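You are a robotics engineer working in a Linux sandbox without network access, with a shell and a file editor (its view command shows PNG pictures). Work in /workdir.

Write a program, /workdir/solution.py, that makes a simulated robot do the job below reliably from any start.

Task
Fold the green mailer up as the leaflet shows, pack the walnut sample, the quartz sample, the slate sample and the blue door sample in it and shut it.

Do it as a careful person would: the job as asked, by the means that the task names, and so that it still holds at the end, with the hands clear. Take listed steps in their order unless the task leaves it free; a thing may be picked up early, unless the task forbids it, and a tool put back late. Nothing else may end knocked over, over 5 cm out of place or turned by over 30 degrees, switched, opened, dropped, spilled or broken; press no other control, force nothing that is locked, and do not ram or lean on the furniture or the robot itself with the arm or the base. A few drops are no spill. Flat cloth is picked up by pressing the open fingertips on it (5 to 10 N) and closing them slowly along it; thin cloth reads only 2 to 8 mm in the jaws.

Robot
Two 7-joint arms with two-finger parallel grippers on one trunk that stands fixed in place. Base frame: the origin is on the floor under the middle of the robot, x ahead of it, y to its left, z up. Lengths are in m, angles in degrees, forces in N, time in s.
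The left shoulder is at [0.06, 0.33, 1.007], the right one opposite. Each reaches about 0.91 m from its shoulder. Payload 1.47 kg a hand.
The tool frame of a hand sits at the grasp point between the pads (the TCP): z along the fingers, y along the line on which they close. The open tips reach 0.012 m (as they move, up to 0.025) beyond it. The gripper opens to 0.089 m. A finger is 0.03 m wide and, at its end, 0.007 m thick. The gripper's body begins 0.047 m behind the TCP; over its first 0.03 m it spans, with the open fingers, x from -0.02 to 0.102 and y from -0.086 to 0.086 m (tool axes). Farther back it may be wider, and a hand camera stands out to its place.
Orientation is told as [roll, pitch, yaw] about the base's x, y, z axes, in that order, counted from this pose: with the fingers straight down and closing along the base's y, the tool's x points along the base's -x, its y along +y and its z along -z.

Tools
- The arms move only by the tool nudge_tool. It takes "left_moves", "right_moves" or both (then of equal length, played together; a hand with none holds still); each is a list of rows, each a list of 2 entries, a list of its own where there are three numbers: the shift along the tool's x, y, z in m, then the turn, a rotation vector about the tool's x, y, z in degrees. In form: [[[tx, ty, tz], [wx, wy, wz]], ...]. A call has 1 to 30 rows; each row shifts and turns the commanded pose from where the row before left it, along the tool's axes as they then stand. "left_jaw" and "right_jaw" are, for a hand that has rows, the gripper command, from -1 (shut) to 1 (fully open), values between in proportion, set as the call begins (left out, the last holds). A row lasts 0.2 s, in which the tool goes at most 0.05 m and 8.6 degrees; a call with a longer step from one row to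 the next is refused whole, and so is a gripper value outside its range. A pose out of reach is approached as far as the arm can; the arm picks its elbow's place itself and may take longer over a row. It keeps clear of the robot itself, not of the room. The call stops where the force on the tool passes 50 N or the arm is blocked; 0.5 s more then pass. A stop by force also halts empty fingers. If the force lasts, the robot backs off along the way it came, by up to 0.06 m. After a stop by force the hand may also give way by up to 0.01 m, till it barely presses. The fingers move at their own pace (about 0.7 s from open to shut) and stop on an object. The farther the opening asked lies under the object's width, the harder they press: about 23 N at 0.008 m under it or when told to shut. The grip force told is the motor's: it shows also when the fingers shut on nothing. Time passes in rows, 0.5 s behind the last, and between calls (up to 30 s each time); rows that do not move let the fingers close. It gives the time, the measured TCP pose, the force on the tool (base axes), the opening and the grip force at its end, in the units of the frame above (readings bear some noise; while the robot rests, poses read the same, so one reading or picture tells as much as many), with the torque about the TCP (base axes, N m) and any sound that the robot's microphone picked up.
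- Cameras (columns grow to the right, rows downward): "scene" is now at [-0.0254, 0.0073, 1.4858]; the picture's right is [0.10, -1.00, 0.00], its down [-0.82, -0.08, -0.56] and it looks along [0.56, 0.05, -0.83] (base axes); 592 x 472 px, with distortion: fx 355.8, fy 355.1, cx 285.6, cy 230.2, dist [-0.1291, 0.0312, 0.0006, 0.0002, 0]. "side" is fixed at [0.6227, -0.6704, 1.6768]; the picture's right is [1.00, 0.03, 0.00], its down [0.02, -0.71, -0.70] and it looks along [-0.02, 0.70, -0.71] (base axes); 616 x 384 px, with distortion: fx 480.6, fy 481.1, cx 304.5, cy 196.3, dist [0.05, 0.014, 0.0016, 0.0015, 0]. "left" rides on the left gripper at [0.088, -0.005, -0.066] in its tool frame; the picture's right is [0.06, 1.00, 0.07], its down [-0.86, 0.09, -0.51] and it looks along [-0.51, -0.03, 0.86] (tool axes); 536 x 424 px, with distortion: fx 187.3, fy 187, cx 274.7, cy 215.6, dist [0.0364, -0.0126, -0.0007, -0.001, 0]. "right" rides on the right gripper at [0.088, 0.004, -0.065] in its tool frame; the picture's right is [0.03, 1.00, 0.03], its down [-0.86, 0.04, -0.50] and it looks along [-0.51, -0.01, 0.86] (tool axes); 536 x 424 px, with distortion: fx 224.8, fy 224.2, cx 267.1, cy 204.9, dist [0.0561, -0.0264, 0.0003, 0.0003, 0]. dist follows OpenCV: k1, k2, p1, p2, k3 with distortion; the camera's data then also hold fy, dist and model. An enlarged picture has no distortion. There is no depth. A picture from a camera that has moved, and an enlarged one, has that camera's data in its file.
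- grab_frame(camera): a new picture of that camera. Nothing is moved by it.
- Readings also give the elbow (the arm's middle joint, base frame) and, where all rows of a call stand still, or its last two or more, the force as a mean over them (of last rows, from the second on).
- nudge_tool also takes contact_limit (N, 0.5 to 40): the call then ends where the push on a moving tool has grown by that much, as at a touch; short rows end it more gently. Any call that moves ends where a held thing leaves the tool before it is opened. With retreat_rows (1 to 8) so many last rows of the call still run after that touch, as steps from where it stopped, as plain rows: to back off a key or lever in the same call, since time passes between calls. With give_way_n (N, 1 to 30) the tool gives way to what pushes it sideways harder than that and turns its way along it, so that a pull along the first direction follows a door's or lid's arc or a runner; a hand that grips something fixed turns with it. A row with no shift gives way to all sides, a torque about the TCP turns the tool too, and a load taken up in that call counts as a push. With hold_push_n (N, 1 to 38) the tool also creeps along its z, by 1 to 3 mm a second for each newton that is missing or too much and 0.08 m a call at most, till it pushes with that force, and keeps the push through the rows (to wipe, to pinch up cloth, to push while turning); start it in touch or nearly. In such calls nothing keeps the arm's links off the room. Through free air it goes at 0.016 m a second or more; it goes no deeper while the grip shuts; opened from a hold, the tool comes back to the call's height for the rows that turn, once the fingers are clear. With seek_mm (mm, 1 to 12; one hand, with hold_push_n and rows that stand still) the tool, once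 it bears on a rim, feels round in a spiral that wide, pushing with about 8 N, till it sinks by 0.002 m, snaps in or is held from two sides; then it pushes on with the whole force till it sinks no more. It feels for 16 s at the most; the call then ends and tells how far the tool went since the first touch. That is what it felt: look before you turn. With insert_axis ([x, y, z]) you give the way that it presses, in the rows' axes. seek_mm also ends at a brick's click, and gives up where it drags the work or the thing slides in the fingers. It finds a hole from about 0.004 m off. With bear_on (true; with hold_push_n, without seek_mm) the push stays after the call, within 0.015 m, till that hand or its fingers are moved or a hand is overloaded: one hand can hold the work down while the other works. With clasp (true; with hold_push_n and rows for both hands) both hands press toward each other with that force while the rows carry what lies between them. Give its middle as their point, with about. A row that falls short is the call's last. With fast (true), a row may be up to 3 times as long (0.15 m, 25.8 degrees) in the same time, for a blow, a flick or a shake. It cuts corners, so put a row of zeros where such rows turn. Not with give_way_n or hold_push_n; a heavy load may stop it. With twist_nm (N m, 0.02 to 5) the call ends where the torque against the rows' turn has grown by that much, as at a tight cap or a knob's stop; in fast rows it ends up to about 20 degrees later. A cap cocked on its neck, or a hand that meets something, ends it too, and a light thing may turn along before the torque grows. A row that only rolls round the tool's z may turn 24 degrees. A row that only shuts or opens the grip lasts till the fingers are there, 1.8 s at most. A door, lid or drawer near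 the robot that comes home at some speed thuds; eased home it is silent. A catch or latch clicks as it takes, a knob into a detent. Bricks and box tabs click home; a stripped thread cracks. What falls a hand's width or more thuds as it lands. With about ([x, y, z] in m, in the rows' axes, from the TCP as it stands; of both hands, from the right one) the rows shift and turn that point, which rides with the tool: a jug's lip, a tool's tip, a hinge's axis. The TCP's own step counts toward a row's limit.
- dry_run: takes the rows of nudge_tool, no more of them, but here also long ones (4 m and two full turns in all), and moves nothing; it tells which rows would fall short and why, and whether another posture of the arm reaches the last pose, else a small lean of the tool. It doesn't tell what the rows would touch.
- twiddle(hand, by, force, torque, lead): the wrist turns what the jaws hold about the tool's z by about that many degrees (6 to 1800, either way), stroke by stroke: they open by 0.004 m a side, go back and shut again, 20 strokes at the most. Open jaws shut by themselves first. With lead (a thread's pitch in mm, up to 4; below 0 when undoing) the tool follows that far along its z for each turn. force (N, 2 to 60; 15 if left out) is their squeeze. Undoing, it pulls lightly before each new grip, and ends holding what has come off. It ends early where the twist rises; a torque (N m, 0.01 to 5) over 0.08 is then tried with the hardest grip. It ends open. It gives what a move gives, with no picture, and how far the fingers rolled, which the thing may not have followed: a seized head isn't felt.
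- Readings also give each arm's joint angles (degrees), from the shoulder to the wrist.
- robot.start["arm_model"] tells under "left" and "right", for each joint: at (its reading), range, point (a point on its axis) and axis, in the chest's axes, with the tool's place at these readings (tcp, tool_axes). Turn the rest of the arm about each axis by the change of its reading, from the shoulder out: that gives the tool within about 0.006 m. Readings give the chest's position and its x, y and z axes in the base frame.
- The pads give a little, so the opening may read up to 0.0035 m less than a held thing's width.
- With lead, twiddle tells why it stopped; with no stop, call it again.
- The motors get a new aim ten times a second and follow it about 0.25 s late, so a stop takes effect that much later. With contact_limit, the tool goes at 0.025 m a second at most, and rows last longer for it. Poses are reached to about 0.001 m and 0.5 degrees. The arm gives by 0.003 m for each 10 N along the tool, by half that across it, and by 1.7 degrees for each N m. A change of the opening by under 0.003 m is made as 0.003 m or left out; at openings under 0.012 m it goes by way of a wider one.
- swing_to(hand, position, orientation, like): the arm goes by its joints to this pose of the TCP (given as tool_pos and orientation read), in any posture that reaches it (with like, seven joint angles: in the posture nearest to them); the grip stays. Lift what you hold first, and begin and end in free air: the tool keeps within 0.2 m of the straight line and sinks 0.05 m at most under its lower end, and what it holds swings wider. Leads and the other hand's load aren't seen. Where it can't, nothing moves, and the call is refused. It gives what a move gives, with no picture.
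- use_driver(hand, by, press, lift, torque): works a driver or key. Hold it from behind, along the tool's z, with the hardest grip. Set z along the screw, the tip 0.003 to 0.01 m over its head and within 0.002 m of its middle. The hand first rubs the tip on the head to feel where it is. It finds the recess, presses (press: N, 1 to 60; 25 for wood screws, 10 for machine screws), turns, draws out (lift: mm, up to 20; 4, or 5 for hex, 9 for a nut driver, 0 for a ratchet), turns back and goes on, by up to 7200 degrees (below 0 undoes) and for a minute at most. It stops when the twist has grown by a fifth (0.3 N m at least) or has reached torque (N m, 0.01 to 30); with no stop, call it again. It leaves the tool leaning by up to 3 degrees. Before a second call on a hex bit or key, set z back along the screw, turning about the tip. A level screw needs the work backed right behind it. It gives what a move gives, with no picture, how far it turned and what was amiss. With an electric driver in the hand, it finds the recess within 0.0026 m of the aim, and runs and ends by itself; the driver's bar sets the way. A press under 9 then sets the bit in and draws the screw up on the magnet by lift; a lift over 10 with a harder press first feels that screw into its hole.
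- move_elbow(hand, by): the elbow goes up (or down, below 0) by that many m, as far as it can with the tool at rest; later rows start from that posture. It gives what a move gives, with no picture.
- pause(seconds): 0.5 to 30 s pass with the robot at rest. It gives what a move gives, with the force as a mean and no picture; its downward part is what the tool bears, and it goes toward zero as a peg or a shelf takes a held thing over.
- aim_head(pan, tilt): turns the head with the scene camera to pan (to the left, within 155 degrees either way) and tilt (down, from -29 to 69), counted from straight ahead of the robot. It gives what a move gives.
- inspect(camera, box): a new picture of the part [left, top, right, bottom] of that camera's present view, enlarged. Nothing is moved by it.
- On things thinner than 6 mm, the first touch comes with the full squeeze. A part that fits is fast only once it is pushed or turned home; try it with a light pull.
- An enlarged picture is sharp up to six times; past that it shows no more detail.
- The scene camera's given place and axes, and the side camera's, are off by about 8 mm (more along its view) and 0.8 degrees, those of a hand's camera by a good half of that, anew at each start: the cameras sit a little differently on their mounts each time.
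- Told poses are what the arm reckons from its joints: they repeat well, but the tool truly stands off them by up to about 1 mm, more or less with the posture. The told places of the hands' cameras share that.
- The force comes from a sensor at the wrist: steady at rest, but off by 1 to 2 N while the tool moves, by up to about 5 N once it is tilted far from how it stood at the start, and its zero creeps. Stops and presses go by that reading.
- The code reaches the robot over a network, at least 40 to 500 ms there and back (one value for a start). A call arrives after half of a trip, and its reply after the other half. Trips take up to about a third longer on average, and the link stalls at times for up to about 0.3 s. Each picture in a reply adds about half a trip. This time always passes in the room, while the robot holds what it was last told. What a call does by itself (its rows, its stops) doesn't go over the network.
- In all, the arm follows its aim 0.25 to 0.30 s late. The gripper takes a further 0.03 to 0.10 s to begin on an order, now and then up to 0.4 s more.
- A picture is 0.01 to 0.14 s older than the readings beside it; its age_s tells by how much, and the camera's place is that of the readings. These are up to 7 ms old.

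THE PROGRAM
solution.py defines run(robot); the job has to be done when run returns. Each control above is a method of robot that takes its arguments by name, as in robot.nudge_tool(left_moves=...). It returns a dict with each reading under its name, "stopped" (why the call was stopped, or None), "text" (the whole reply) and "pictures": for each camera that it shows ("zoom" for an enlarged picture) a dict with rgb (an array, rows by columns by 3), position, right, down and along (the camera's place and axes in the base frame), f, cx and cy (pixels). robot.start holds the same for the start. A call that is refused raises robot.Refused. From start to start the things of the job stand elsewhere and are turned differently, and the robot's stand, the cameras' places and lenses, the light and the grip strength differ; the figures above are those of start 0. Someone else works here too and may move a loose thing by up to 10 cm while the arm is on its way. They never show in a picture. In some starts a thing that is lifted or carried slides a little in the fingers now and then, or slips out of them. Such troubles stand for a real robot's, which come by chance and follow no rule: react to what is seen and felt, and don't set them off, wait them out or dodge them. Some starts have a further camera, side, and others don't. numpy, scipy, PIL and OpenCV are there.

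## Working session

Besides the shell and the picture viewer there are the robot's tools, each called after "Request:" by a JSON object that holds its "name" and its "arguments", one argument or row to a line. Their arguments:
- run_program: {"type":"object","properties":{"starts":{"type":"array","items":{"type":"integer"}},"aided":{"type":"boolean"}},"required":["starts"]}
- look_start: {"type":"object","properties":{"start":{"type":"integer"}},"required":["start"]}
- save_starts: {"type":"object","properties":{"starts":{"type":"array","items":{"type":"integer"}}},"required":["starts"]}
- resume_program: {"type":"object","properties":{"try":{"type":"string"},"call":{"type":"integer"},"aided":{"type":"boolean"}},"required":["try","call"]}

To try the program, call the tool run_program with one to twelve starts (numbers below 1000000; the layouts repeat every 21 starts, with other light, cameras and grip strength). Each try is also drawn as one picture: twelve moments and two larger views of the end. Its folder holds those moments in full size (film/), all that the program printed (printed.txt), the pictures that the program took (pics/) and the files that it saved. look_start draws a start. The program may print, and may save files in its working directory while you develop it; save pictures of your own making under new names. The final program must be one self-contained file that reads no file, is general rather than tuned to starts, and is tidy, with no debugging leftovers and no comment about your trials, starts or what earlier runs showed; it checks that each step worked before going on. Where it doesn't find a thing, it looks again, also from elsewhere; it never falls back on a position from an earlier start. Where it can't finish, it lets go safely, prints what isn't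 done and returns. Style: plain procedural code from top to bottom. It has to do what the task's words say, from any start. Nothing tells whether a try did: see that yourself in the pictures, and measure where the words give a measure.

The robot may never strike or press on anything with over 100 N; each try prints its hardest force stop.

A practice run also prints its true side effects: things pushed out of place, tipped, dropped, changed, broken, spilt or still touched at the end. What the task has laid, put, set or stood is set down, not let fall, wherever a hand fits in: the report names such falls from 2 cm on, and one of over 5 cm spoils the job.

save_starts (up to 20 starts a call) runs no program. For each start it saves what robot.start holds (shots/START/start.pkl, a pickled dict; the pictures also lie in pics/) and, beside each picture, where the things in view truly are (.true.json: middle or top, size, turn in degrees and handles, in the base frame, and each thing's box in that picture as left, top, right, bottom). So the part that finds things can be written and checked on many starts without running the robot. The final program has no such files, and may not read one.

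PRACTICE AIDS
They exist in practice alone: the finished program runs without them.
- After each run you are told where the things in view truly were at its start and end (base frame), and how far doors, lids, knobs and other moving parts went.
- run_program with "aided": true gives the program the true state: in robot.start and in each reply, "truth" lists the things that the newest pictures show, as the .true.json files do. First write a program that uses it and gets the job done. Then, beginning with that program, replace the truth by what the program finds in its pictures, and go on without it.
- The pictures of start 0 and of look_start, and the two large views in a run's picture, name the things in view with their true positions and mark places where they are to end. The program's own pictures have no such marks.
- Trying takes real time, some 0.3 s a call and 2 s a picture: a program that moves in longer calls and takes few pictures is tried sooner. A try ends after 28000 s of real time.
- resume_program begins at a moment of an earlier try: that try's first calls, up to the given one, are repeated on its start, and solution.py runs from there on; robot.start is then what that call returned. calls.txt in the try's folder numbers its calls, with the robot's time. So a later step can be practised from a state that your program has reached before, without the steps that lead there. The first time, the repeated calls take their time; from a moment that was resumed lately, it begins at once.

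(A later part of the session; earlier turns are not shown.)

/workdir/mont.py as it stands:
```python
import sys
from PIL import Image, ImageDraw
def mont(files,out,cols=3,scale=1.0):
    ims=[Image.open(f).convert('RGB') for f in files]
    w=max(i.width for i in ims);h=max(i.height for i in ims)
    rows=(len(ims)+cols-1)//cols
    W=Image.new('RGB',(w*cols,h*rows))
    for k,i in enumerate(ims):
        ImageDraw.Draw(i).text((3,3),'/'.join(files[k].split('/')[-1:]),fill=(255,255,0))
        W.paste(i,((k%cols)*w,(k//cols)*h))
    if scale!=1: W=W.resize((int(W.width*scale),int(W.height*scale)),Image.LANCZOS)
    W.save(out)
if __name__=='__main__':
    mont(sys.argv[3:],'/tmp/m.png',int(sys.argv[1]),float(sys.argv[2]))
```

```bash
cd /workdir && cut -c1-170 runs/078_start309/log.txt | sed -n '5,26p'
```

```text
#95 hold r 108.0,0.8,58.7 e -4.1,5.7,13.2 F -0.7,0.1,19.6 Lwg=90 lid=51 Rwg=91 T=54 |0.3,1.5,0.0,0.3
   q right -0,17,28,127,-9,26,125
#97 lid l 0.4,-30.7,104.4 e 0.4,0.2,-0.1 F -0.4,-1.0,0.8 w45.5 Lwg=90 lid=52 Rwg=91 T=70 |0.3,1.5,0.0,0.3
#98 lid l 0.6,-23.6,97.3 e 0.6,-0.5,-0.3 F -0.5,-2.1,1.6 w45.5 Lwg=90 lid=53 Rwg=91 T=88 |0.3,1.5,0.0,0.3
#99 lid l 0.5,-18.3,94.2 e 0.5,-0.1,-0.1 F -0.5,-3.0,2.0 w45.5 Lwg=90 lid=53 Rwg=91 T=98 |0.3,1.5,0.0,0.3
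#100 lid l 0.4,-15.7,93.2 e 0.4,-0.2,0.5 F -0.1,-2.9,1.9 w45.8 Lwg=90 lid=53 Rwg=91 T=102 |0.3,1.7,0.0,0.3
#101 lid l 0.2,-14.4,91.6 e 0.2,-0.5,-0.1 F -0.2,-3.6,2.4 w45.8 Lwg=90 lid=54 Rwg=91 T=105 |0.3,1.7,0.0,0.3
#102 lid l 0.2,-12.5,91.3 e 0.2,-0.2,0.5 F -0.3,-3.4,2.9 w46.5 Lwg=90 lid=54 Rwg=91 T=107 |0.3,1.7,0.0,0.3
#103 lid l 0.3,-10.3,91.0 e 0.3,0.3,0.9 F -0.7,-4.1,3.4 w46.5 Lwg=90 lid=54 Rwg=91 T=109 |0.3,1.7,0.0,0.3
#104 lid l 0.2,-9.1,90.8 e 0.2,0.4,1.4 F -1.1,-3.9,3.9 w46.5 Lwg=90 lid=54 Rwg=91 T=111 |0.3,1.7,0.0,0.3
#105 lid l 0.2,-9.4,88.2 e 0.2,0.6,1.1 F -0.7,-3.2,3.2 w46.5 Lwg=90 lid=56 Rwg=91 T=112 |0.3,1.7,0.0,0.3
#106 lid l 0.2,-11.2,82.4 e 0.2,0.3,1.0 F -0.4,-3.3,3.2 w46.5 Lwg=90 lid=60 Rwg=91 T=114 |0.3,1.7,0.0,0.3
#107 lid l -0.0,-14.8,76.0 e -0.0,0.1,-0.3 F 0.0,-2.2,2.0 w46.5 Lwg=90 lid=65 Rwg=91 T=112 |0.3,1.7,0.0,0.3
#108 lid l -0.2,-20.0,73.7 e -0.2,0.8,0.5 F -0.1,1.3,2.6 w47.3 Lwg=90 lid=66 Rwg=91 T=107 |0.3,1.7,0.0,0.3
   [109 nudge_tool] stopped in row 1 (left hand): the held thing left the tool; the commanded pose is now the measured one
#110 lid l -0.3,-23.6,68.8 e -0.3,-0.2,-0.0 F -0.6,0.4,1.2 w45.5 Lwg=90 lid=75 Rwg=91 T=102 |0.3,1.7,0.0,0.3
#111 lid l -0.2,-24.9,66.0 e -0.2,0.2,1.4 F -0.9,-0.5,3.5 w45.5 Lwg=90 lid=80 Rwg=91 T=98 |0.3,1.7,0.0,0.3
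#112 lid l -0.1,-24.1,65.3 e -0.1,1.6,4.4 F -2.4,-2.0,9.0 w46.9 Lwg=90 lid=83 Rwg=91 T=96 |0.3,1.7,0.0,0.3
#113 lid l -0.1,-23.8,65.1 e -0.1,1.9,7.1 F -3.4,-2.7,12.4 w47.3 Lwg=90 lid=83 Rwg=91 T=96 |0.3,1.7,0.0,0.3
   [114 nudge_tool] stopped in row 4 (left hand): the held thing left the tool; the commanded pose is now the measured one
#118 home l 0.7,-37.4,71.2 e 0.0,0.0,0.0 F -0.2,0.5,1.8 Lwg=90 lid=84 Rwg=91 T=95 |0.3,1.7,0.0,0.3
#122 check l -210.1,-2.2,100.1 e -0.1,-2.2,0.1 F -0.4,-0.3,0.5 w88.9 Lwg=90 lid=83 Rwg=91 T=95 |0.3,1.7,0.0,0.3
```

```bash
cd /workdir && ls runs/070_start302/pics/*.png | tail -12 | xargs -n1 basename | tr '\n' ' '; python3 mont.py 3 0.6 $(ls runs/070_start302/pics/*zoom.png | tail -3); ./fin; ./rs; cat sm
```

```text
420_zoom.png 421_zoom.png 423_scene.png 424_zoom.png 425_zoom.png 426_zoom.png 428_scene.png 444_zoom.png 457_zoom.png 470_zoom.png 496_zoom.png 497_zoom.png undefined set() unused {'run'}
1577 lines; longest 153
#!/usr/bin/env python3
# sm RUN [RUN..]: short summary of runs
import sys,glob,re
for r in sys.argv[1:]:
  for d in sorted(glob.glob(f'/workdir/runs/{r}*')):
    L=open(d+'/log.txt').read().replace('; the commanded pose is now the measured one','').split('\n'); print('#####',d.split('/')[-1]); o=[]
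    for l in L:
        if l.startswith('=='): w=l.split(); o.append(''.join(x[0] for x in w[1:-3] if x!='the')+w[-3][:4]+'@'+w[-2])
        elif 'heard: click' in l and len(l)<40: o.append('click')
        elif ' park ' in l: o.append('park')
        elif l.startswith('untangle'): o.append('untangle')
        elif l.startswith(('   [','HIND','DONE','<run','  File')) and 'in work' not in l and 'in run' not in l or 'Error' in l or ' later ' in l or 'Refused' in l: o.append('\n   '+l.strip()[:190]+'\n')
    print(' '.join(o).replace('\n \n','\n').strip())
```

View /tmp/m.png

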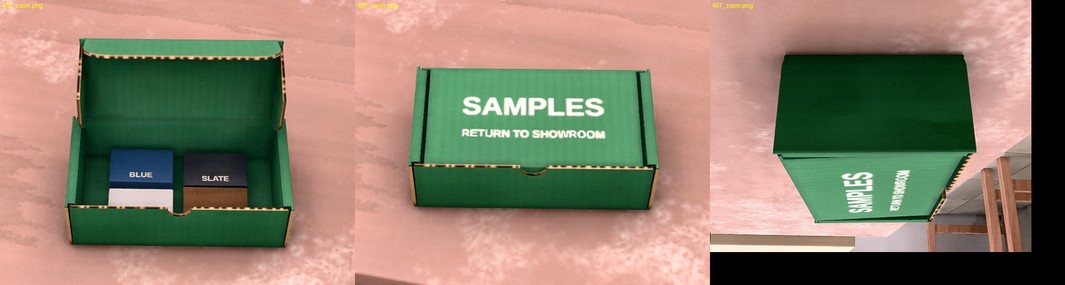

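Request:
{"name": "run_program", "arguments": {
  "starts": [303,309,400,401,402,403,404,405,406,407,408,409],
  "aided": true
}}

```text
start 303: the program ran to its end; ended at 1192 s after 455 calls; force stops 1, the hardest at 50 N; side effects: none; picture: runs/079_start303/film.png
truly, at the start (base frame, m): green mailer middle [0.632, 0.17, 0.737], turned 158.0 degrees; walnut sample middle [0.523, 0.528, 0.743], turned 81.0 degrees; green mailer inside top [0.63, 0.166, 0.738], turned 158.0 degrees; quartz sample middle [0.747, 0.432, 0.743], turned 106.0 degrees; slate sample middle [0.639, -0.106, 0.743], turned -96.0 degrees; blue door sample middle [0.511, -0.184, 0.743], turned 121.0 degrees; green mailer tuck flap middle [0.544, -0.048, 0.737], turned to -0.0 degrees (shut 90.0, open 0.0); green mailer right lid wing middle [0.472, 0.062, 0.737], turned to 0.0 degrees (shut 90.0, open 0.0); green mailer lid middle [0.572, 0.022, 0.737], turned to -0.0 degrees (shut 90.0, open 0.0); green mailer right front ear middle [0.553, 0.287, 0.737], turned to -0.0 degrees (shut 90.0, open 0.0); green mailer right inner wall middle [0.455, 0.241, 0.737], turned to -0.0 degrees (shut 90.0, open 0.0); green mailer left lid wing middle [0.672, -0.019, 0.737], turned to 0.0 degrees (shut 90.0, open 0.0); green mailer right wall top middle [0.484, 0.23, 0.737], turned to -0.0 degrees (shut 90.0, open 0.0); green mailer right back ear middle [0.494, 0.141, 0.737], turned to 0.0 degrees (shut 90.0, open 0.0); green mailer back wall middle [0.602, 0.095, 0.737], turned to -0.0 degrees (shut 90.0, open 0.0); green mailer right outer wall middle [0.514, 0.218, 0.737], turned to -0.0 degrees (shut 90.0, open 0.0)
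truly, at the end (base frame, m): green mailer middle [0.543, 0.044, 0.737], turned -90.0 degrees; walnut sample middle [0.525, 0.078, 0.746], turned -90.0 degrees; green mailer inside top [0.547, 0.044, 0.738], turned -90.0 degrees; quartz sample middle [0.524, 0.007, 0.746], turned -90.0 degrees; slate sample middle [0.569, 0.078, 0.746], turned 90.0 degrees; blue door sample middle [0.571, 0.008, 0.746], turned -90.0 degrees
truly, parts that move: green mailer tuck flap turns from 90 (shut) to 0 (open) degrees: -0 at the start, -1.6 to 119.4 on the way, 88 at the end; green mailer right lid wing turns from 90 (shut) to 0 (open) degrees: 0 at the start, 0 to 147.5 on the way, 88.9 at the end; green mailer lid turns from 90 (shut) to 0 (open) degrees: -0 at the start, -6.6 to 91.5 on the way, 91.5 at the end; green mailer right front ear turns from 90 (shut) to 0 (open) degrees: -0 at the start, -28 to 145.4 on the way, 89.4 at the end; green mailer right inner wall turns from 90 (shut) to 0 (open) degrees: -0 at the start, -0 to 109.1 on the way, 85.4 at the end; green mailer left lid wing turns from 90 (shut) to 0 (open) degrees: 0 at the start, 0 to 155 on the way, 91.3 at the end; green mailer right wall top turns from 90 (shut) to 0 (open) degrees: -0 at the start, -0 to 94.7 on the way, 93.9 at the end; green mailer right back ear turns from 90 (shut) to 0 (open) degrees: 0 at the start, -23.9 to 142.1 on the way, 89.5 at the end
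The mailer is folded, packed and shut.

start 309: the program ran to its end; ended at 1039 s after 458 calls; force stops 0; side effects: none; picture: runs/079_start309/film.png
truly, at the start (base frame, m): green mailer middle [0.539, 0.171, 0.75], turned -92.0 degrees; walnut sample middle [0.72, -0.092, 0.756], turned -120.0 degrees; green mailer inside top [0.543, 0.171, 0.751], turned -92.0 degrees; quartz sample middle [0.576, 0.484, 0.756], turned -173.0 degrees; slate sample middle [0.369, 0.389, 0.756], turned -170.0 degrees; blue door sample middle [0.811, -0.029, 0.756], turned -64.0 degrees; green mailer right inner wall middle [0.532, -0.02, 0.75], turned to -0.0 degrees (shut 90.0, open 0.0); green mailer right wall top middle [0.533, 0.011, 0.75], turned to -0.0 degrees (shut 90.0, open 0.0); green mailer right front ear middle [0.456, 0.056, 0.75], turned to -0.0 degrees (shut 90.0, open 0.0); green mailer right outer wall middle [0.534, 0.043, 0.75], turned to -0.0 degrees (shut 90.0, open 0.0); green mailer right back ear middle [0.614, 0.05, 0.75], turned to 0.0 degrees (shut 90.0, open 0.0); green mailer left inner wall middle [0.546, 0.362, 0.75], turned to -0.0 degrees (shut 90.0, open 0.0); green mailer left wall top middle [0.545, 0.33, 0.75], turned to -0.0 degrees (shut 90.0, open 0.0); green mailer front wall middle [0.459, 0.174, 0.75], turned to 0.0 degrees (shut 90.0, open 0.0); green mailer left outer wall middle [0.544, 0.298, 0.75], turned to -0.0 degrees (shut 90.0, open 0.0); green mailer left front ear middle [0.464, 0.291, 0.75], turned to -0.0 degrees (shut 90.0, open 0.0)
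truly, at the end (base frame, m): green mailer middle [0.525, 0.036, 0.75], turned -92.0 degrees; walnut sample middle [0.55, -0.002, 0.759], turned -92.0 degrees; green mailer inside top [0.529, 0.036, 0.751], turned -92.0 degrees; quartz sample middle [0.505, 0.072, 0.759], turned 88.0 degrees; blue door sample middle [0.552, 0.071, 0.759], turned 88.0 degrees
truly, parts that move: green mailer right inner wall turns from 90 (shut) to 0 (open) degrees: -0 at the start, -0 to 109.1 on the way, 85.4 at the end; green mailer right wall top turns from 90 (shut) to 0 (open) degrees: -0 at the start, -0 to 95.2 on the way, 93.9 at the end; green mailer right front ear turns from 90 (shut) to 0 (open) degrees: -0 at the start, -27.9 to 145.2 on the way, 89.4 at the end; green mailer right outer wall turns from 90 (shut) to 0 (open) degrees: -0 at the start, -0 to 91.2 on the way, 89.5 at the end; green mailer right back ear turns from 90 (shut) to 0 (open) degrees: 0 at the start, -25.9 to 142 on the way, 89.5 at the end; green mailer left inner wall turns from 90 (shut) to 0 (open) degrees: -0 at the start, -0 to 109.2 on the way, 85.3 at the end; green mailer left wall top turns from 90 (shut) to 0 (open) degrees: -0 at the start, -0 to 99.6 on the way, 94 at the end; green mailer front wall turns from 90 (shut) to 0 (open) degrees: 0 at the start, -2.6 to 147 on the way, 89.3 at the end
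The mailer is folded, packed and shut.

start 400: the program ran to its end; ended at 1026 s after 456 calls; force stops 0; side effects: none; picture: runs/079_start400/film.png
truly, at the start (base frame, m): green mailer middle [0.645, 0.284, 0.735], turned 23.0 degrees; walnut sample middle [0.662, -0.016, 0.742], turned -150.0 degrees; green mailer inside top [0.644, 0.288, 0.737], turned 23.0 degrees; quartz sample middle [0.433, 0.505, 0.742], turned 84.0 degrees; slate sample middle [0.682, 0.618, 0.742], turned 174.0 degrees; blue door sample middle [0.773, -0.107, 0.742], turned 28.0 degrees; green mailer left lid wing middle [0.483, 0.389, 0.735], turned to 0.0 degrees (shut 90.0, open 0.0); green mailer tuck flap middle [0.553, 0.5, 0.735], turned to -0.0 degrees (shut 90.0, open 0.0); green mailer lid middle [0.583, 0.431, 0.735], turned to -0.0 degrees (shut 90.0, open 0.0); green mailer left back ear middle [0.506, 0.311, 0.735], turned to 0.0 degrees (shut 90.0, open 0.0); green mailer back wall middle [0.614, 0.358, 0.735], turned to -0.0 degrees (shut 90.0, open 0.0); green mailer left front ear middle [0.569, 0.165, 0.735], turned to -0.0 degrees (shut 90.0, open 0.0); green mailer left inner wall middle [0.469, 0.209, 0.735], turned to -0.0 degrees (shut 90.0, open 0.0); green mailer left outer wall middle [0.528, 0.234, 0.735], turned to -0.0 degrees (shut 90.0, open 0.0); green mailer left wall top middle [0.498, 0.221, 0.735], turned to -0.0 degrees (shut 90.0, open 0.0); green mailer right lid wing middle [0.682, 0.474, 0.735], turned to 0.0 degrees (shut 90.0, open 0.0)
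truly, at the end (base frame, m): green mailer middle [0.578, 0.04, 0.735], turned -90.0 degrees; walnut sample middle [0.603, 0.074, 0.745], turned -90.0 degrees; green mailer inside top [0.582, 0.04, 0.737], turned -90.0 degrees; quartz sample middle [0.558, 0.002, 0.745], turned -89.0 degrees; slate sample middle [0.558, 0.073, 0.745], turned -90.0 degrees; blue door sample middle [0.604, 0.004, 0.745], turned 91.0 degrees
truly, parts that move: green mailer left lid wing turns from 90 (shut) to 0 (open) degrees: 0 at the start, 0 to 156.3 on the way, 92.3 at the end; green mailer tuck flap turns from 90 (shut) to 0 (open) degrees: -0 at the start, -2 to 118.2 on the way, 88 at the end; green mailer lid turns from 90 (shut) to 0 (open) degrees: -0 at the start, -6.7 to 91.5 on the way, 91.5 at the end; green mailer left back ear turns from 90 (shut) to 0 (open) degrees: 0 at the start, -25.4 to 143 on the way, 89.5 at the end; green mailer back wall turns from 90 (shut) to 0 (open) degrees: -0 at the start, -0.1 to 147.2 on the way, 91.2 at the end; green mailer left front ear turns from 90 (shut) to 0 (open) degrees: -0 at the start, -27.2 to 147.8 on the way, 89.4 at the end; green mailer left inner wall turns from 90 (shut) to 0 (open) degrees: -0 at the start, -0 to 108.6 on the way, 85.3 at the end; green mailer left outer wall turns from 90 (shut) to 0 (open) degrees: -0 at the start, -0 to 90.5 on the way, 89.5 at the end
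The mailer is folded, packed and shut.

start 401: the program ran to its end; ended at 1037 s after 434 calls; force stops 0; side effects: none; picture: runs/079_start401/film.png
truly, at the start (base frame, m): green mailer middle [0.56, -0.015, 0.744], turned -8.0 degrees; walnut sample middle [0.838, -0.192, 0.75], turned 51.0 degrees; green mailer inside top [0.56, -0.011, 0.745], turned -8.0 degrees; quartz sample middle [0.595, 0.378, 0.75], turned 135.0 degrees; slate sample middle [0.56, -0.297, 0.75], turned 52.0 degrees; blue door sample middle [0.524, 0.455, 0.75], turned 29.0 degrees; green mailer left lid wing middle [0.475, 0.158, 0.744], turned to 0.0 degrees (shut 90.0, open 0.0); green mailer left front ear middle [0.432, -0.077, 0.744], turned to -0.0 degrees (shut 90.0, open 0.0); green mailer left back ear middle [0.455, 0.08, 0.744], turned to 0.0 degrees (shut 90.0, open 0.0); green mailer left wall top middle [0.401, 0.008, 0.744], turned to -0.0 degrees (shut 90.0, open 0.0); green mailer left inner wall middle [0.37, 0.012, 0.744], turned to -0.0 degrees (shut 90.0, open 0.0); green mailer left outer wall middle [0.433, 0.003, 0.744], turned to -0.0 degrees (shut 90.0, open 0.0); green mailer lid middle [0.582, 0.143, 0.744], turned to -0.0 degrees (shut 90.0, open 0.0); green mailer tuck flap middle [0.593, 0.217, 0.744], turned to -0.0 degrees (shut 90.0, open 0.0); green mailer front wall middle [0.548, -0.094, 0.744], turned to 0.0 degrees (shut 90.0, open 0.0); green mailer back wall middle [0.571, 0.065, 0.744], turned to -0.0 degrees (shut 90.0, open 0.0)
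truly, at the end (base frame, m): green mailer middle [0.525, 0.015, 0.744], turned -91.0 degrees; walnut sample middle [0.505, -0.02, 0.753], turned -91.0 degrees; green mailer inside top [0.529, 0.015, 0.745], turned -91.0 degrees; quartz sample middle [0.551, 0.05, 0.753], turned -91.0 degrees; slate sample middle [0.551, -0.02, 0.753], turned -90.0 degrees; blue door sample middle [0.504, 0.051, 0.753], turned -91.0 degrees
truly, parts that move: green mailer left lid wing turns from 90 (shut) to 0 (open) degrees: 0 at the start, 0 to 157.7 on the way, 93.4 at the end; green mailer left front ear turns from 90 (shut) to 0 (open) degrees: -0 at the start, -31.2 to 145.9 on the way, 89.4 at the end; green mailer left back ear turns from 90 (shut) to 0 (open) degrees: 0 at the start, -25.1 to 141.9 on the way, 89.5 at the end; green mailer left wall top turns from 90 (shut) to 0 (open) degrees: -0 at the start, -0 to 99.9 on the way, 94 at the end; green mailer left inner wall turns from 90 (shut) to 0 (open) degrees: -0 at the start, -0 to 108.9 on the way, 85.3 at the end; green mailer left outer wall turns from 90 (shut) to 0 (open) degrees: -0 at the start, -0 to 90.5 on the way, 89.5 at the end; green mailer lid turns from 90 (shut) to 0 (open) degrees: -0 at the start, -6.7 to 91.5 on the way, 91.5 at the end; green mailer tuck flap turns from 90 (shut) to 0 (open) degrees: -0 at the start, -0.8 to 117.7 on the way, 88 at the end
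The mailer is folded, packed and shut.

start 402: the program ran to its end; ended at 958 s after 428 calls; force stops 0; side effects: none; picture: runs/079_start402/film.png
truly, at the start (base frame, m): green mailer middle [0.6, -0.101, 0.738], turned -63.0 degrees; walnut sample middle [0.882, 0.095, 0.745], turned 22.0 degrees; green mailer inside top [0.604, -0.1, 0.74], turned -63.0 degrees; quartz sample middle [0.753, 0.177, 0.745], turned -92.0 degrees; slate sample middle [0.443, -0.364, 0.745], turned -12.0 degrees; blue door sample middle [0.452, -0.493, 0.745], turned 38.0 degrees; green mailer left inner wall middle [0.514, 0.069, 0.738], turned to -0.0 degrees (shut 90.0, open 0.0); green mailer right front ear middle [0.583, -0.242, 0.738], turned to -0.0 degrees (shut 90.0, open 0.0); green mailer left wall top middle [0.528, 0.041, 0.738], turned to -0.0 degrees (shut 90.0, open 0.0); green mailer front wall middle [0.529, -0.138, 0.738], turned to 0.0 degrees (shut 90.0, open 0.0); green mailer left outer wall middle [0.543, 0.012, 0.738], turned to -0.0 degrees (shut 90.0, open 0.0); green mailer left front ear middle [0.477, -0.033, 0.738], turned to -0.0 degrees (shut 90.0, open 0.0); green mailer right outer wall middle [0.658, -0.215, 0.738], turned to -0.0 degrees (shut 90.0, open 0.0); green mailer right wall top middle [0.673, -0.244, 0.738], turned to -0.0 degrees (shut 90.0, open 0.0); green mailer left back ear middle [0.618, 0.039, 0.738], turned to 0.0 degrees (shut 90.0, open 0.0); green mailer right inner wall middle [0.687, -0.272, 0.738], turned to -0.0 degrees (shut 90.0, open 0.0)
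truly, at the end (base frame, m): green mailer middle [0.581, -0.036, 0.738], turned -89.0 degrees; walnut sample middle [0.563, -0.074, 0.748], turned -89.0 degrees; green mailer inside top [0.585, -0.036, 0.74], turned -89.0 degrees; quartz sample middle [0.609, -0.074, 0.748], turned -89.0 degrees; slate sample middle [0.606, -0.001, 0.748], turned 91.0 degrees; blue door sample middle [0.56, -0.003, 0.748], turned -90.0 degrees
truly, parts that move: green mailer left inner wall turns from 90 (shut) to 0 (open) degrees: -0 at the start, -0 to 107.7 on the way, 85.3 at the end; green mailer right front ear turns from 90 (shut) to 0 (open) degrees: -0 at the start, -27.9 to 145.6 on the way, 89.4 at the end; green mailer left wall top turns from 90 (shut) to 0 (open) degrees: -0 at the start, -0 to 99.5 on the way, 94 at the end; green mailer front wall turns from 90 (shut) to 0 (open) degrees: 0 at the start, -2.6 to 146.5 on the way, 89.3 at the end; green mailer left outer wall turns from 90 (shut) to 0 (open) degrees: -0 at the start, -0 to 90.5 on the way, 89.5 at the end; green mailer left front ear turns from 90 (shut) to 0 (open) degrees: -0 at the start, -27.9 to 145.4 on the way, 89.4 at the end; green mailer right outer wall turns from 90 (shut) to 0 (open) degrees: -0 at the start, -0.1 to 91.2 on the way, 89.5 at the end; green mailer right wall top turns from 90 (shut) to 0 (open) degrees: -0 at the start, -0 to 94 on the way, 93.9 at the end
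The mailer is folded, packed and shut.

start 403: the program ran to its end; ended at 972 s after 439 calls; force stops 0; side effects: none; picture: runs/079_start403/film.png
truly, at the start (base frame, m): green mailer middle [0.574, -0.293, 0.736], turned -85.0 degrees; walnut sample middle [0.714, -0.015, 0.742], turned -108.0 degrees; green mailer inside top [0.578, -0.293, 0.737], turned -85.0 degrees; quartz sample middle [0.609, -0.618, 0.742], turned 40.0 degrees; slate sample middle [0.538, 0.105, 0.742], turned 134.0 degrees; blue door sample middle [0.439, -0.491, 0.742], turned -40.0 degrees; green mailer left inner wall middle [0.556, -0.103, 0.736], turned to -0.0 degrees (shut 90.0, open 0.0); green mailer left wall top middle [0.559, -0.134, 0.736], turned to -0.0 degrees (shut 90.0, open 0.0); green mailer left outer wall middle [0.562, -0.167, 0.736], turned to -0.0 degrees (shut 90.0, open 0.0); green mailer left front ear middle [0.485, -0.184, 0.736], turned to -0.0 degrees (shut 90.0, open 0.0); green mailer left back ear middle [0.642, -0.169, 0.736], turned to 0.0 degrees (shut 90.0, open 0.0); green mailer right front ear middle [0.507, -0.418, 0.736], turned to -0.0 degrees (shut 90.0, open 0.0); green mailer left lid wing middle [0.723, -0.171, 0.736], turned to 0.0 degrees (shut 90.0, open 0.0); green mailer right inner wall middle [0.593, -0.484, 0.736], turned to -0.0 degrees (shut 90.0, open 0.0); green mailer right wall top middle [0.59, -0.453, 0.736], turned to -0.0 degrees (shut 90.0, open 0.0); green mailer right outer wall middle [0.586, -0.42, 0.736], turned to -0.0 degrees (shut 90.0, open 0.0)
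truly, at the end (base frame, m): green mailer middle [0.579, -0.051, 0.736], turned -91.0 degrees; walnut sample middle [0.557, -0.087, 0.745], turned 89.0 degrees; green mailer inside top [0.583, -0.051, 0.737], turned -91.0 degrees; quartz sample middle [0.558, -0.015, 0.745], turned -91.0 degrees; slate sample middle [0.607, -0.089, 0.745], turned -91.0 degrees; blue door sample middle [0.604, -0.015, 0.745], turned 90.0 degrees
truly, parts that move: green mailer left inner wall turns from 90 (shut) to 0 (open) degrees: -0 at the start, -0 to 108.9 on the way, 85.3 at the end; green mailer left wall top turns from 90 (shut) to 0 (open) degrees: -0 at the start, -0 to 99.6 on the way, 94 at the end; green mailer left outer wall turns from 90 (shut) to 0 (open) degrees: -0 at the start, -0 to 90.5 on the way, 89.5 at the end; green mailer left front ear turns from 90 (shut) to 0 (open) degrees: -0 at the start, -27.9 to 145.8 on the way, 89.4 at the end; green mailer left back ear turns from 90 (shut) to 0 (open) degrees: 0 at the start, -21.3 to 141 on the way, 89.5 at the end; green mailer right front ear turns from 90 (shut) to 0 (open) degrees: -0 at the start, -27.9 to 146.2 on the way, 89.4 at the end; green mailer left lid wing turns from 90 (shut) to 0 (open) degrees: 0 at the start, 0 to 148.8 on the way, 88.9 at the end; green mailer right inner wall turns from 90 (shut) to 0 (open) degrees: -0 at the start, -0 to 108.9 on the way, 85.4 at the end
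The mailer is folded, packed and shut.

start 404: the program ran to its end; ended at 980 s after 433 calls; force stops 0; side effects: none; picture: runs/079_start404/film.png
truly, at the start (base frame, m): green mailer middle [0.598, 0.201, 0.745], turned -143.0 degrees; walnut sample middle [0.385, 0.305, 0.751], turned 106.0 degrees; green mailer inside top [0.6, 0.198, 0.746], turned -143.0 degrees; quartz sample middle [0.757, -0.251, 0.751], turned 136.0 degrees; slate sample middle [0.612, 0.496, 0.751], turned 42.0 degrees; blue door sample middle [0.562, -0.102, 0.751], turned 151.0 degrees; green mailer right inner wall middle [0.446, 0.084, 0.745], turned to -0.0 degrees (shut 90.0, open 0.0); green mailer right back ear middle [0.553, 0.067, 0.745], turned to 0.0 degrees (shut 90.0, open 0.0); green mailer right wall top middle [0.471, 0.104, 0.745], turned to -0.0 degrees (shut 90.0, open 0.0); green mailer right lid wing middle [0.609, 0.008, 0.745], turned to 0.0 degrees (shut 90.0, open 0.0); green mailer front wall middle [0.549, 0.265, 0.745], turned to 0.0 degrees (shut 90.0, open 0.0); green mailer right outer wall middle [0.497, 0.123, 0.745], turned to -0.0 degrees (shut 90.0, open 0.0); green mailer right front ear middle [0.457, 0.192, 0.745], turned to -0.0 degrees (shut 90.0, open 0.0); green mailer left front ear middle [0.643, 0.335, 0.745], turned to -0.0 degrees (shut 90.0, open 0.0); green mailer back wall middle [0.647, 0.137, 0.745], turned to -0.0 degrees (shut 90.0, open 0.0); green mailer lid middle [0.695, 0.074, 0.745], turned to -0.0 degrees (shut 90.0, open 0.0)
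truly, at the end (base frame, m): green mailer middle [0.518, 0.007, 0.745], turned -90.0 degrees; walnut sample middle [0.541, 0.043, 0.754], turned -89.0 degrees; green mailer inside top [0.522, 0.007, 0.746], turned -90.0 degrees; quartz sample middle [0.495, -0.027, 0.754], turned -89.0 degrees; slate sample middle [0.496, 0.044, 0.754], turned -90.0 degrees; blue door sample middle [0.54, -0.03, 0.754], turned -89.0 degrees
truly, parts that move: green mailer right inner wall turns from 90 (shut) to 0 (open) degrees: -0 at the start, -0 to 108.9 on the way, 85.3 at the end; green mailer right back ear turns from 90 (shut) to 0 (open) degrees: 0 at the start, -25.9 to 143.7 on the way, 89.5 at the end; green mailer right wall top turns from 90 (shut) to 0 (open) degrees: -0 at the start, -0 to 96.2 on the way, 94 at the end; green mailer right lid wing turns from 90 (shut) to 0 (open) degrees: 0 at the start, 0 to 147.2 on the way, 88.9 at the end; green mailer front wall turns from 90 (shut) to 0 (open) degrees: 0 at the start, -2.5 to 146.9 on the way, 89.3 at the end; green mailer right outer wall turns from 90 (shut) to 0 (open) degrees: -0 at the start, -0 to 90.5 on the way, 89.5 at the end; green mailer right front ear turns from 90 (shut) to 0 (open) degrees: -0 at the start, -27.9 to 145.6 on the way, 89.4 at the end; green mailer left front ear turns from 90 (shut) to 0 (open) degrees: -0 at the start, -27.9 to 143.8 on the way, 89.4 at the end
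The mailer is folded, packed and shut.

start 405: the program ran to its end; ended at 83 s after 40 calls; force stops 0; side effects: none; picture: runs/079_start405/film.png
truly, at the start (base frame, m): green mailer middle [0.619, 0.135, 0.749], turned 63.0 degrees; walnut sample middle [0.56, -0.145, 0.755], turned -46.0 degrees; green mailer inside top [0.616, 0.137, 0.75], turned 63.0 degrees; quartz sample middle [0.676, 0.413, 0.755], turned -103.0 degrees; slate sample middle [0.717, -0.145, 0.755], turned 170.0 degrees; blue door sample middle [0.531, 0.485, 0.755], turned 95.0 degrees; green mailer right lid wing middle [0.526, 0.304, 0.749], turned to 0.0 degrees (shut 90.0, open 0.0); green mailer tuck flap middle [0.41, 0.241, 0.749], turned to -0.0 degrees (shut 90.0, open 0.0); green mailer right back ear middle [0.602, 0.275, 0.749], turned to 0.0 degrees (shut 90.0, open 0.0); green mailer lid middle [0.477, 0.207, 0.749], turned to -0.0 degrees (shut 90.0, open 0.0); green mailer back wall middle [0.547, 0.171, 0.749], turned to -0.0 degrees (shut 90.0, open 0.0); green mailer right wall top middle [0.692, 0.277, 0.749], turned to -0.0 degrees (shut 90.0, open 0.0); green mailer right inner wall middle [0.706, 0.305, 0.749], turned to -0.0 degrees (shut 90.0, open 0.0); green mailer right outer wall middle [0.677, 0.248, 0.749], turned to -0.0 degrees (shut 90.0, open 0.0); green mailer left lid wing middle [0.428, 0.111, 0.749], turned to 0.0 degrees (shut 90.0, open 0.0)
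truly, at the end (base frame, m): green mailer middle [0.62, 0.135, 0.749], turned 63.0 degrees; walnut sample middle [0.56, -0.145, 0.755], turned -46.0 degrees; green mailer inside top [0.616, 0.136, 0.75], turned 63.0 degrees; quartz sample middle [0.676, 0.413, 0.755], turned -103.0 degrees; slate sample middle [0.717, -0.145, 0.755], turned 170.0 degrees; blue door sample middle [0.531, 0.485, 0.755], turned 95.0 degrees; green mailer right lid wing middle [0.526, 0.303, 0.749], turned to 0.0 degrees (shut 90.0, open 0.0); green mailer tuck flap middle [0.411, 0.241, 0.749], turned to -0.0 degrees (shut 90.0, open 0.0); green mailer lid middle [0.478, 0.207, 0.749], turned to 0.0 degrees (shut 90.0, open 0.0); green mailer right back ear middle [0.603, 0.275, 0.749], turned to 0.0 degrees (shut 90.0, open 0.0)
truly, parts that move: green mailer right lid wing turns from 90 (shut) to 0 (open) degrees: 0 at the start, 0 to 0 on the way, 0 at the end; green mailer tuck flap turns from 90 (shut) to 0 (open) degrees: -0 at the start, -0 to -0 on the way, -0 at the end; green mailer right back ear turns from 90 (shut) to 0 (open) degrees: 0 at the start, 0 to 0 on the way, 0 at the end; green mailer lid turns from 90 (shut) to 0 (open) degrees: -0 at the start, -0 to -0 on the way, 0 at the end; green mailer back wall turns from 90 (shut) to 0 (open) degrees: -0 at the start, -0 to -0 on the way, -0 at the end; green mailer right wall top turns from 90 (shut) to 0 (open) degrees: -0 at the start, -0 to -0 on the way, -0 at the end; green mailer right inner wall turns from 90 (shut) to 0 (open) degrees: -0 at the start, -0 to -0 on the way, -0 at the end; green mailer right outer wall turns from 90 (shut) to 0 (open) degrees: -0 at the start, -0 to -0 on the way, 0 at the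 end
Stopped: the cameras don't agree on the blank. Not done: raise the back wall, fold the front wall, fold the back wall, fold the left ears, fold the right ears, lock the right side, lock the left side, pack the samples, fold the tuck, fold the left wing, fold the right wing, shut the lid.

start 406: the program ran to its end; ended at 1672 s after 734 calls; force stops 0; side effects: none; picture: runs/079_start406/film.png
truly, at the start (base frame, m): green mailer middle [0.547, -0.014, 0.746], turned -110.0 degrees; walnut sample middle [0.731, 0.196, 0.752], turned -104.0 degrees; green mailer inside top [0.551, -0.015, 0.747], turned -110.0 degrees; quartz sample middle [0.574, -0.445, 0.752], turned 146.0 degrees; slate sample middle [0.601, 0.264, 0.752], turned 131.0 degrees; blue door sample middle [0.703, -0.287, 0.752], turned 167.0 degrees; green mailer left front ear middle [0.513, 0.124, 0.746], turned to -0.0 degrees (shut 90.0, open 0.0); green mailer front wall middle [0.472, 0.014, 0.746], turned to 0.0 degrees (shut 90.0, open 0.0); green mailer left outer wall middle [0.591, 0.106, 0.746], turned to -0.0 degrees (shut 90.0, open 0.0); green mailer left wall top middle [0.602, 0.137, 0.746], turned to -0.0 degrees (shut 90.0, open 0.0); green mailer left inner wall middle [0.613, 0.166, 0.746], turned to -0.0 degrees (shut 90.0, open 0.0); green mailer right inner wall middle [0.482, -0.193, 0.746], turned to 0.0 degrees (shut 90.0, open 0.0); green mailer right wall top middle [0.492, -0.164, 0.746], turned to -0.0 degrees (shut 90.0, open 0.0); green mailer right front ear middle [0.433, -0.097, 0.746], turned to -0.0 degrees (shut 90.0, open 0.0); green mailer right outer wall middle [0.503, -0.133, 0.746], turned to -0.0 degrees (shut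 90.0, open 0.0); green mailer left back ear middle [0.662, 0.07, 0.746], turned to 0.0 degrees (shut 90.0, open 0.0)
truly, at the end (base frame, m): green mailer middle [0.577, -0.017, 0.746], turned -90.0 degrees; walnut sample middle [0.557, -0.054, 0.755], turned 90.0 degrees; green mailer inside top [0.581, -0.018, 0.747], turned -90.0 degrees; quartz sample middle [0.574, -0.445, 0.752], turned 146.0 degrees; slate sample middle [0.603, 0.017, 0.755], turned -91.0 degrees; blue door sample middle [0.603, -0.056, 0.755], turned -90.0 degrees
truly, parts that move: green mailer left front ear turns from 90 (shut) to 0 (open) degrees: -0 at the start, -23.9 to 146.2 on the way, 89.4 at the end; green mailer front wall turns from 90 (shut) to 0 (open) degrees: 0 at the start, -2.5 to 145.1 on the way, 89.8 at the end; green mailer left outer wall turns from 90 (shut) to 0 (open) degrees: -0 at the start, -0 to 90.5 on the way, 89.5 at the end; green mailer left wall top turns from 90 (shut) to 0 (open) degrees: -0 at the start, -0 to 99.5 on the way, 94 at the end; green mailer left inner wall turns from 90 (shut) to 0 (open) degrees: -0 at the start, -0 to 109.6 on the way, 85.3 at the end; green mailer right inner wall turns from 90 (shut) to 0 (open) degrees: 0 at the start, 0 to 109.2 on the way, 85.3 at the end; green mailer right wall top turns from 90 (shut) to 0 (open) degrees: -0 at the start, -0 to 94 on the way, 94 at the end; green mailer right front ear turns from 90 (shut) to 0 (open) degrees: -0 at the start, -23.9 to 144 on the way, 89.4 at the end
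Stopped: could not pack the samples. Not done: pack the samples, fold the tuck, fold the left wing, fold the right wing, shut the lid.

start 407: the program ran to its end; ended at 1030 s after 470 calls; force stops 0; side effects: none; picture: runs/079_start407/film.png
truly, at the start (base frame, m): green mailer middle [0.58, -0.156, 0.742], turned 89.0 degrees; walnut sample middle [0.553, -0.402, 0.748], turned 164.0 degrees; green mailer inside top [0.576, -0.156, 0.743], turned 89.0 degrees; quartz sample middle [0.779, 0.012, 0.748], turned 54.0 degrees; slate sample middle [0.623, 0.154, 0.748], turned -24.0 degrees; blue door sample middle [0.428, -0.337, 0.748], turned 89.0 degrees; green mailer left inner wall middle [0.577, -0.348, 0.742], turned to -0.0 degrees (shut 90.0, open 0.0); green mailer left back ear middle [0.499, -0.273, 0.742], turned to 0.0 degrees (shut 90.0, open 0.0); green mailer left wall top middle [0.577, -0.316, 0.742], turned to -0.0 degrees (shut 90.0, open 0.0); green mailer left lid wing middle [0.418, -0.262, 0.742], turned to 0.0 degrees (shut 90.0, open 0.0); green mailer left outer wall middle [0.578, -0.284, 0.742], turned to -0.0 degrees (shut 90.0, open 0.0); green mailer left front ear middle [0.657, -0.275, 0.742], turned to -0.0 degrees (shut 90.0, open 0.0); green mailer back wall middle [0.499, -0.155, 0.742], turned to -0.0 degrees (shut 90.0, open 0.0); green mailer lid middle [0.42, -0.154, 0.742], turned to -0.0 degrees (shut 90.0, open 0.0); green mailer tuck flap middle [0.345, -0.153, 0.742], turned to -0.0 degrees (shut 90.0, open 0.0); green mailer front wall middle [0.66, -0.158, 0.742], turned to 0.0 degrees (shut 90.0, open 0.0)
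truly, at the end (base frame, m): green mailer middle [0.562, -0.023, 0.742], turned -89.0 degrees; walnut sample middle [0.542, -0.058, 0.751], turned -89.0 degrees; green mailer inside top [0.566, -0.023, 0.743], turned -89.0 degrees; quartz sample middle [0.54, 0.013, 0.751], turned -91.0 degrees; blue door sample middle [0.586, 0.012, 0.751], turned -89.0 degrees
truly, parts that move: green mailer left inner wall turns from 90 (shut) to 0 (open) degrees: -0 at the start, -0 to 108.8 on the way, 85.3 at the end; green mailer left back ear turns from 90 (shut) to 0 (open) degrees: 0 at the start, -22.8 to 142.2 on the way, 89.5 at the end; green mailer left wall top turns from 90 (shut) to 0 (open) degrees: -0 at the start, -0 to 99.6 on the way, 94 at the end; green mailer left lid wing turns from 90 (shut) to 0 (open) degrees: 0 at the start, 0 to 154 on the way, 90.7 at the end; green mailer left outer wall turns from 90 (shut) to 0 (open) degrees: -0 at the start, -0.1 to 90.5 on the way, 89.5 at the end; green mailer left front ear turns from 90 (shut) to 0 (open) degrees: -0 at the start, -26.8 to 148.1 on the way, 89.4 at the end; green mailer back wall turns from 90 (shut) to 0 (open) degrees: -0 at the start, -0.1 to 146.3 on the way, 91.2 at the end; green mailer lid turns from 90 (shut) to 0 (open) degrees: -0 at the start, -6.6 to 91.5 on the way, 91.5 at the end
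The mailer is folded, packed and shut.

start 408: the program ran to its end; ended at 1164 s after 445 calls; force stops 0; side effects: none; picture: runs/079_start408/film.png
truly, at the start (base frame, m): green mailer middle [0.632, 0.17, 0.748], turned 158.0 degrees; walnut sample middle [0.524, 0.528, 0.755], turned 81.0 degrees; green mailer inside top [0.631, 0.166, 0.75], turned 158.0 degrees; quartz sample middle [0.747, 0.432, 0.755], turned 106.0 degrees; slate sample middle [0.639, -0.107, 0.755], turned -96.0 degrees; blue door sample middle [0.511, -0.184, 0.755], turned 121.0 degrees; green mailer tuck flap middle [0.544, -0.048, 0.748], turned to -0.0 degrees (shut 90.0, open 0.0); green mailer right lid wing middle [0.472, 0.062, 0.748], turned to 0.0 degrees (shut 90.0, open 0.0); green mailer right front ear middle [0.553, 0.287, 0.748], turned to -0.0 degrees (shut 90.0, open 0.0); green mailer lid middle [0.572, 0.022, 0.748], turned to -0.0 degrees (shut 90.0, open 0.0); green mailer right inner wall middle [0.455, 0.241, 0.748], turned to -0.0 degrees (shut 90.0, open 0.0); green mailer right wall top middle [0.484, 0.23, 0.748], turned to -0.0 degrees (shut 90.0, open 0.0); green mailer right outer wall middle [0.514, 0.217, 0.748], turned to -0.0 degrees (shut 90.0, open 0.0); green mailer right back ear middle [0.494, 0.14, 0.748], turned to 0.0 degrees (shut 90.0, open 0.0); green mailer back wall middle [0.602, 0.095, 0.748], turned to -0.0 degrees (shut 90.0, open 0.0); green mailer left lid wing middle [0.672, -0.019, 0.748], turned to 0.0 degrees (shut 90.0, open 0.0)
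truly, at the end (base frame, m): green mailer middle [0.531, 0.043, 0.748], turned -89.0 degrees; walnut sample middle [0.509, 0.077, 0.758], turned -89.0 degrees; green mailer inside top [0.535, 0.043, 0.75], turned -89.0 degrees; quartz sample middle [0.511, 0.006, 0.758], turned -90.0 degrees; slate sample middle [0.556, 0.078, 0.758], turned 91.0 degrees; blue door sample middle [0.558, 0.008, 0.758], turned -89.0 degrees
truly, parts that move: green mailer tuck flap turns from 90 (shut) to 0 (open) degrees: -0 at the start, -0.6 to 118.3 on the way, 88 at the end; green mailer right lid wing turns from 90 (shut) to 0 (open) degrees: 0 at the start, 0 to 150.5 on the way, 88.9 at the end; green mailer right front ear turns from 90 (shut) to 0 (open) degrees: -0 at the start, -27.9 to 146.2 on the way, 89.4 at the end; green mailer lid turns from 90 (shut) to 0 (open) degrees: -0 at the start, -6.5 to 91.5 on the way, 91.5 at the end; green mailer right inner wall turns from 90 (shut) to 0 (open) degrees: -0 at the start, -0 to 108.6 on the way, 85.4 at the end; green mailer right wall top turns from 90 (shut) to 0 (open) degrees: -0 at the start, -0 to 94.8 on the way, 93.9 at the end; green mailer right outer wall turns from 90 (shut) to 0 (open) degrees: -0 at the start, -0 to 91.2 on the way, 89.5 at the end; green mailer right back ear turns from 90 (shut) to 0 (open) degrees: 0 at the start, -24.5 to 141.6 on the way, 89.5 at the end
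The mailer is folded, packed and shut.

start 409: the program ran to its end; ended at 1003 s after 448 calls; force stops 0; side effects: none; picture: runs/079_start409/film.png
truly, at the start (base frame, m): green mailer middle [0.571, -0.088, 0.737], turned -73.0 degrees; walnut sample middle [0.437, -0.343, 0.743], turned -51.0 degrees; green mailer inside top [0.575, -0.087, 0.738], turned -73.0 degrees; quartz sample middle [0.613, 0.23, 0.743], turned 135.0 degrees; slate sample middle [0.603, -0.383, 0.743], turned 25.0 degrees; blue door sample middle [0.432, 0.218, 0.743], turned -130.0 degrees; green mailer left inner wall middle [0.515, 0.095, 0.737], turned to -0.0 degrees (shut 90.0, open 0.0); green mailer left wall top middle [0.524, 0.065, 0.737], turned to -0.0 degrees (shut 90.0, open 0.0); green mailer left front ear middle [0.461, 0.001, 0.737], turned to -0.0 degrees (shut 90.0, open 0.0); green mailer left outer wall middle [0.533, 0.034, 0.737], turned to -0.0 degrees (shut 90.0, open 0.0); green mailer left back ear middle [0.612, 0.047, 0.737], turned to 0.0 degrees (shut 90.0, open 0.0); green mailer front wall middle [0.494, -0.112, 0.737], turned to 0.0 degrees (shut 90.0, open 0.0); green mailer right front ear middle [0.529, -0.224, 0.737], turned to -0.0 degrees (shut 90.0, open 0.0); green mailer right inner wall middle [0.627, -0.271, 0.737], turned to -0.0 degrees (shut 90.0, open 0.0); green mailer right wall top middle [0.617, -0.241, 0.737], turned to -0.0 degrees (shut 90.0, open 0.0); green mailer left lid wing middle [0.692, 0.062, 0.737], turned to 0.0 degrees (shut 90.0, open 0.0)
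truly, at the end (base frame, m): green mailer middle [0.522, -0.019, 0.737], turned -88.0 degrees; walnut sample middle [0.5, 0.014, 0.746], turned 92.0 degrees; green mailer inside top [0.526, -0.019, 0.738], turned -88.0 degrees; quartz sample middle [0.549, -0.057, 0.746], turned -88.0 degrees; slate sample middle [0.549, 0.015, 0.746], turned -90.0 degrees; blue door sample middle [0.501, -0.058, 0.746], turned 92.0 degrees
truly, parts that move: green mailer left inner wall turns from 90 (shut) to 0 (open) degrees: -0 at the start, -0 to 107.9 on the way, 85.2 at the end; green mailer left wall top turns from 90 (shut) to 0 (open) degrees: -0 at the start, -0 to 99.6 on the way, 94 at the end; green mailer left front ear turns from 90 (shut) to 0 (open) degrees: -0 at the start, -27.9 to 145.5 on the way, 89.4 at the end; green mailer left outer wall turns from 90 (shut) to 0 (open) degrees: -0 at the start, -0 to 90.5 on the way, 89.5 at the end; green mailer left back ear turns from 90 (shut) to 0 (open) degrees: 0 at the start, -20.6 to 141.9 on the way, 89.5 at the end; green mailer front wall turns from 90 (shut) to 0 (open) degrees: 0 at the start, -2.3 to 146.9 on the way, 89.4 at the end; green mailer right front ear turns from 90 (shut) to 0 (open) degrees: -0 at the start, -27.9 to 145.8 on the way, 89.4 at the end; green mailer right inner wall turns from 90 (shut) to 0 (open) degrees: -0 at the start, -0 to 108.7 on the way, 85.2 at the end
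The mailer is folded, packed and shut.
```

```bash
cd /workdir && ./sm 079 | grep -v "held thing left"
```

```text
##### 079_start303
park park 
   [76 nudge_tool] stopped in row 5 (right hand): the force on the tool passed its limit at 50 N (the readings are from after the stop)
 rbwall@108 ffwall@126 fbwall@142 flears@168 frears@186 lrside@204 click llside@231 click psamp@255 park ftuck@379 flwing@395 frwing@407 slid@419 
   DONE 1191.9
##### 079_start309
park park park park rbwall@127 ffwall@145 fbwall@161 flears@187 frears@205 lrside@223 click llside@250 click psamp@274 ftuck@382 flwing@398 frwing@410 slid@422 
   DONE 1038.8
##### 079_start400
park park rbwall@106 ffwall@133 fbwall@149 flears@175 frears@202 lrside@220 click llside@247 click psamp@271 ftuck@380 flwing@396 frwing@408 slid@420 
   DONE 1025.9
##### 079_start401
park park rbwall@85 ffwall@103 fbwall@119 flears@145 frears@163 lrside@181 click llside@208 click psamp@232 park ftuck@358 flwing@374 frwing@386 slid@398 
   DONE 1037.3
##### 079_start402
park park rbwall@87 ffwall@105 fbwall@121 flears@147 frears@174 lrside@192 click llside@219 click psamp@243 ftuck@352 flwing@368 frwing@380 slid@392 
   DONE 957.8
##### 079_start403
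park park rbwall@96 ffwall@114 fbwall@130 flears@156 untangle frears@184 lrside@202 click llside@229 click psamp@253 ftuck@363 flwing@379 frwing@391 slid@403 
   DONE 971.9
##### 079_start404
park park rbwall@102 ffwall@120 fbwall@136 flears@162 frears@180 lrside@198 click llside@225 click psamp@249 ftuck@357 flwing@373 frwing@385 slid@397 
   DONE 980.0
##### 079_start405
File "solution.py", line 1078, in lay_out
   File "solution.py", line 773, in calibrate
   <run_path>.Unfinished: the cameras don't agree on the blank
   DONE 82.7
##### 079_start406
park park park rbwall@205 ffwall@223 fbwall@239 untangle flears@266 untangle frears@294 lrside@312 click llside@339 click psamp@363 psamp@592 psamp@627 psamp@662 psamp@697 
   <run_path>.Unfinished: could not pack the samples
   DONE 1671.9
##### 079_start407
park park park rbwall@132 ffwall@150 fbwall@166 flears@192 untangle frears@220 lrside@238 click llside@265 click psamp@289 
 ftuck@394 flwing@410 frwing@422 slid@434 
   DONE 1030.2
##### 079_start408
park park rbwall@97 ffwall@115 fbwall@131 untangle flears@158 frears@176 lrside@194 click llside@221 click psamp@245 park ftuck@369 flwing@385 frwing@397 slid@409 
   DONE 1163.4
##### 079_start409
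park park park rbwall@113 ffwall@131 fbwall@147 untangle flears@174 untangle frears@193 lrside@211 click llside@238 click psamp@262 ftuck@372 flwing@388 frwing@400 slid@412 
   DONE 1002.8
```

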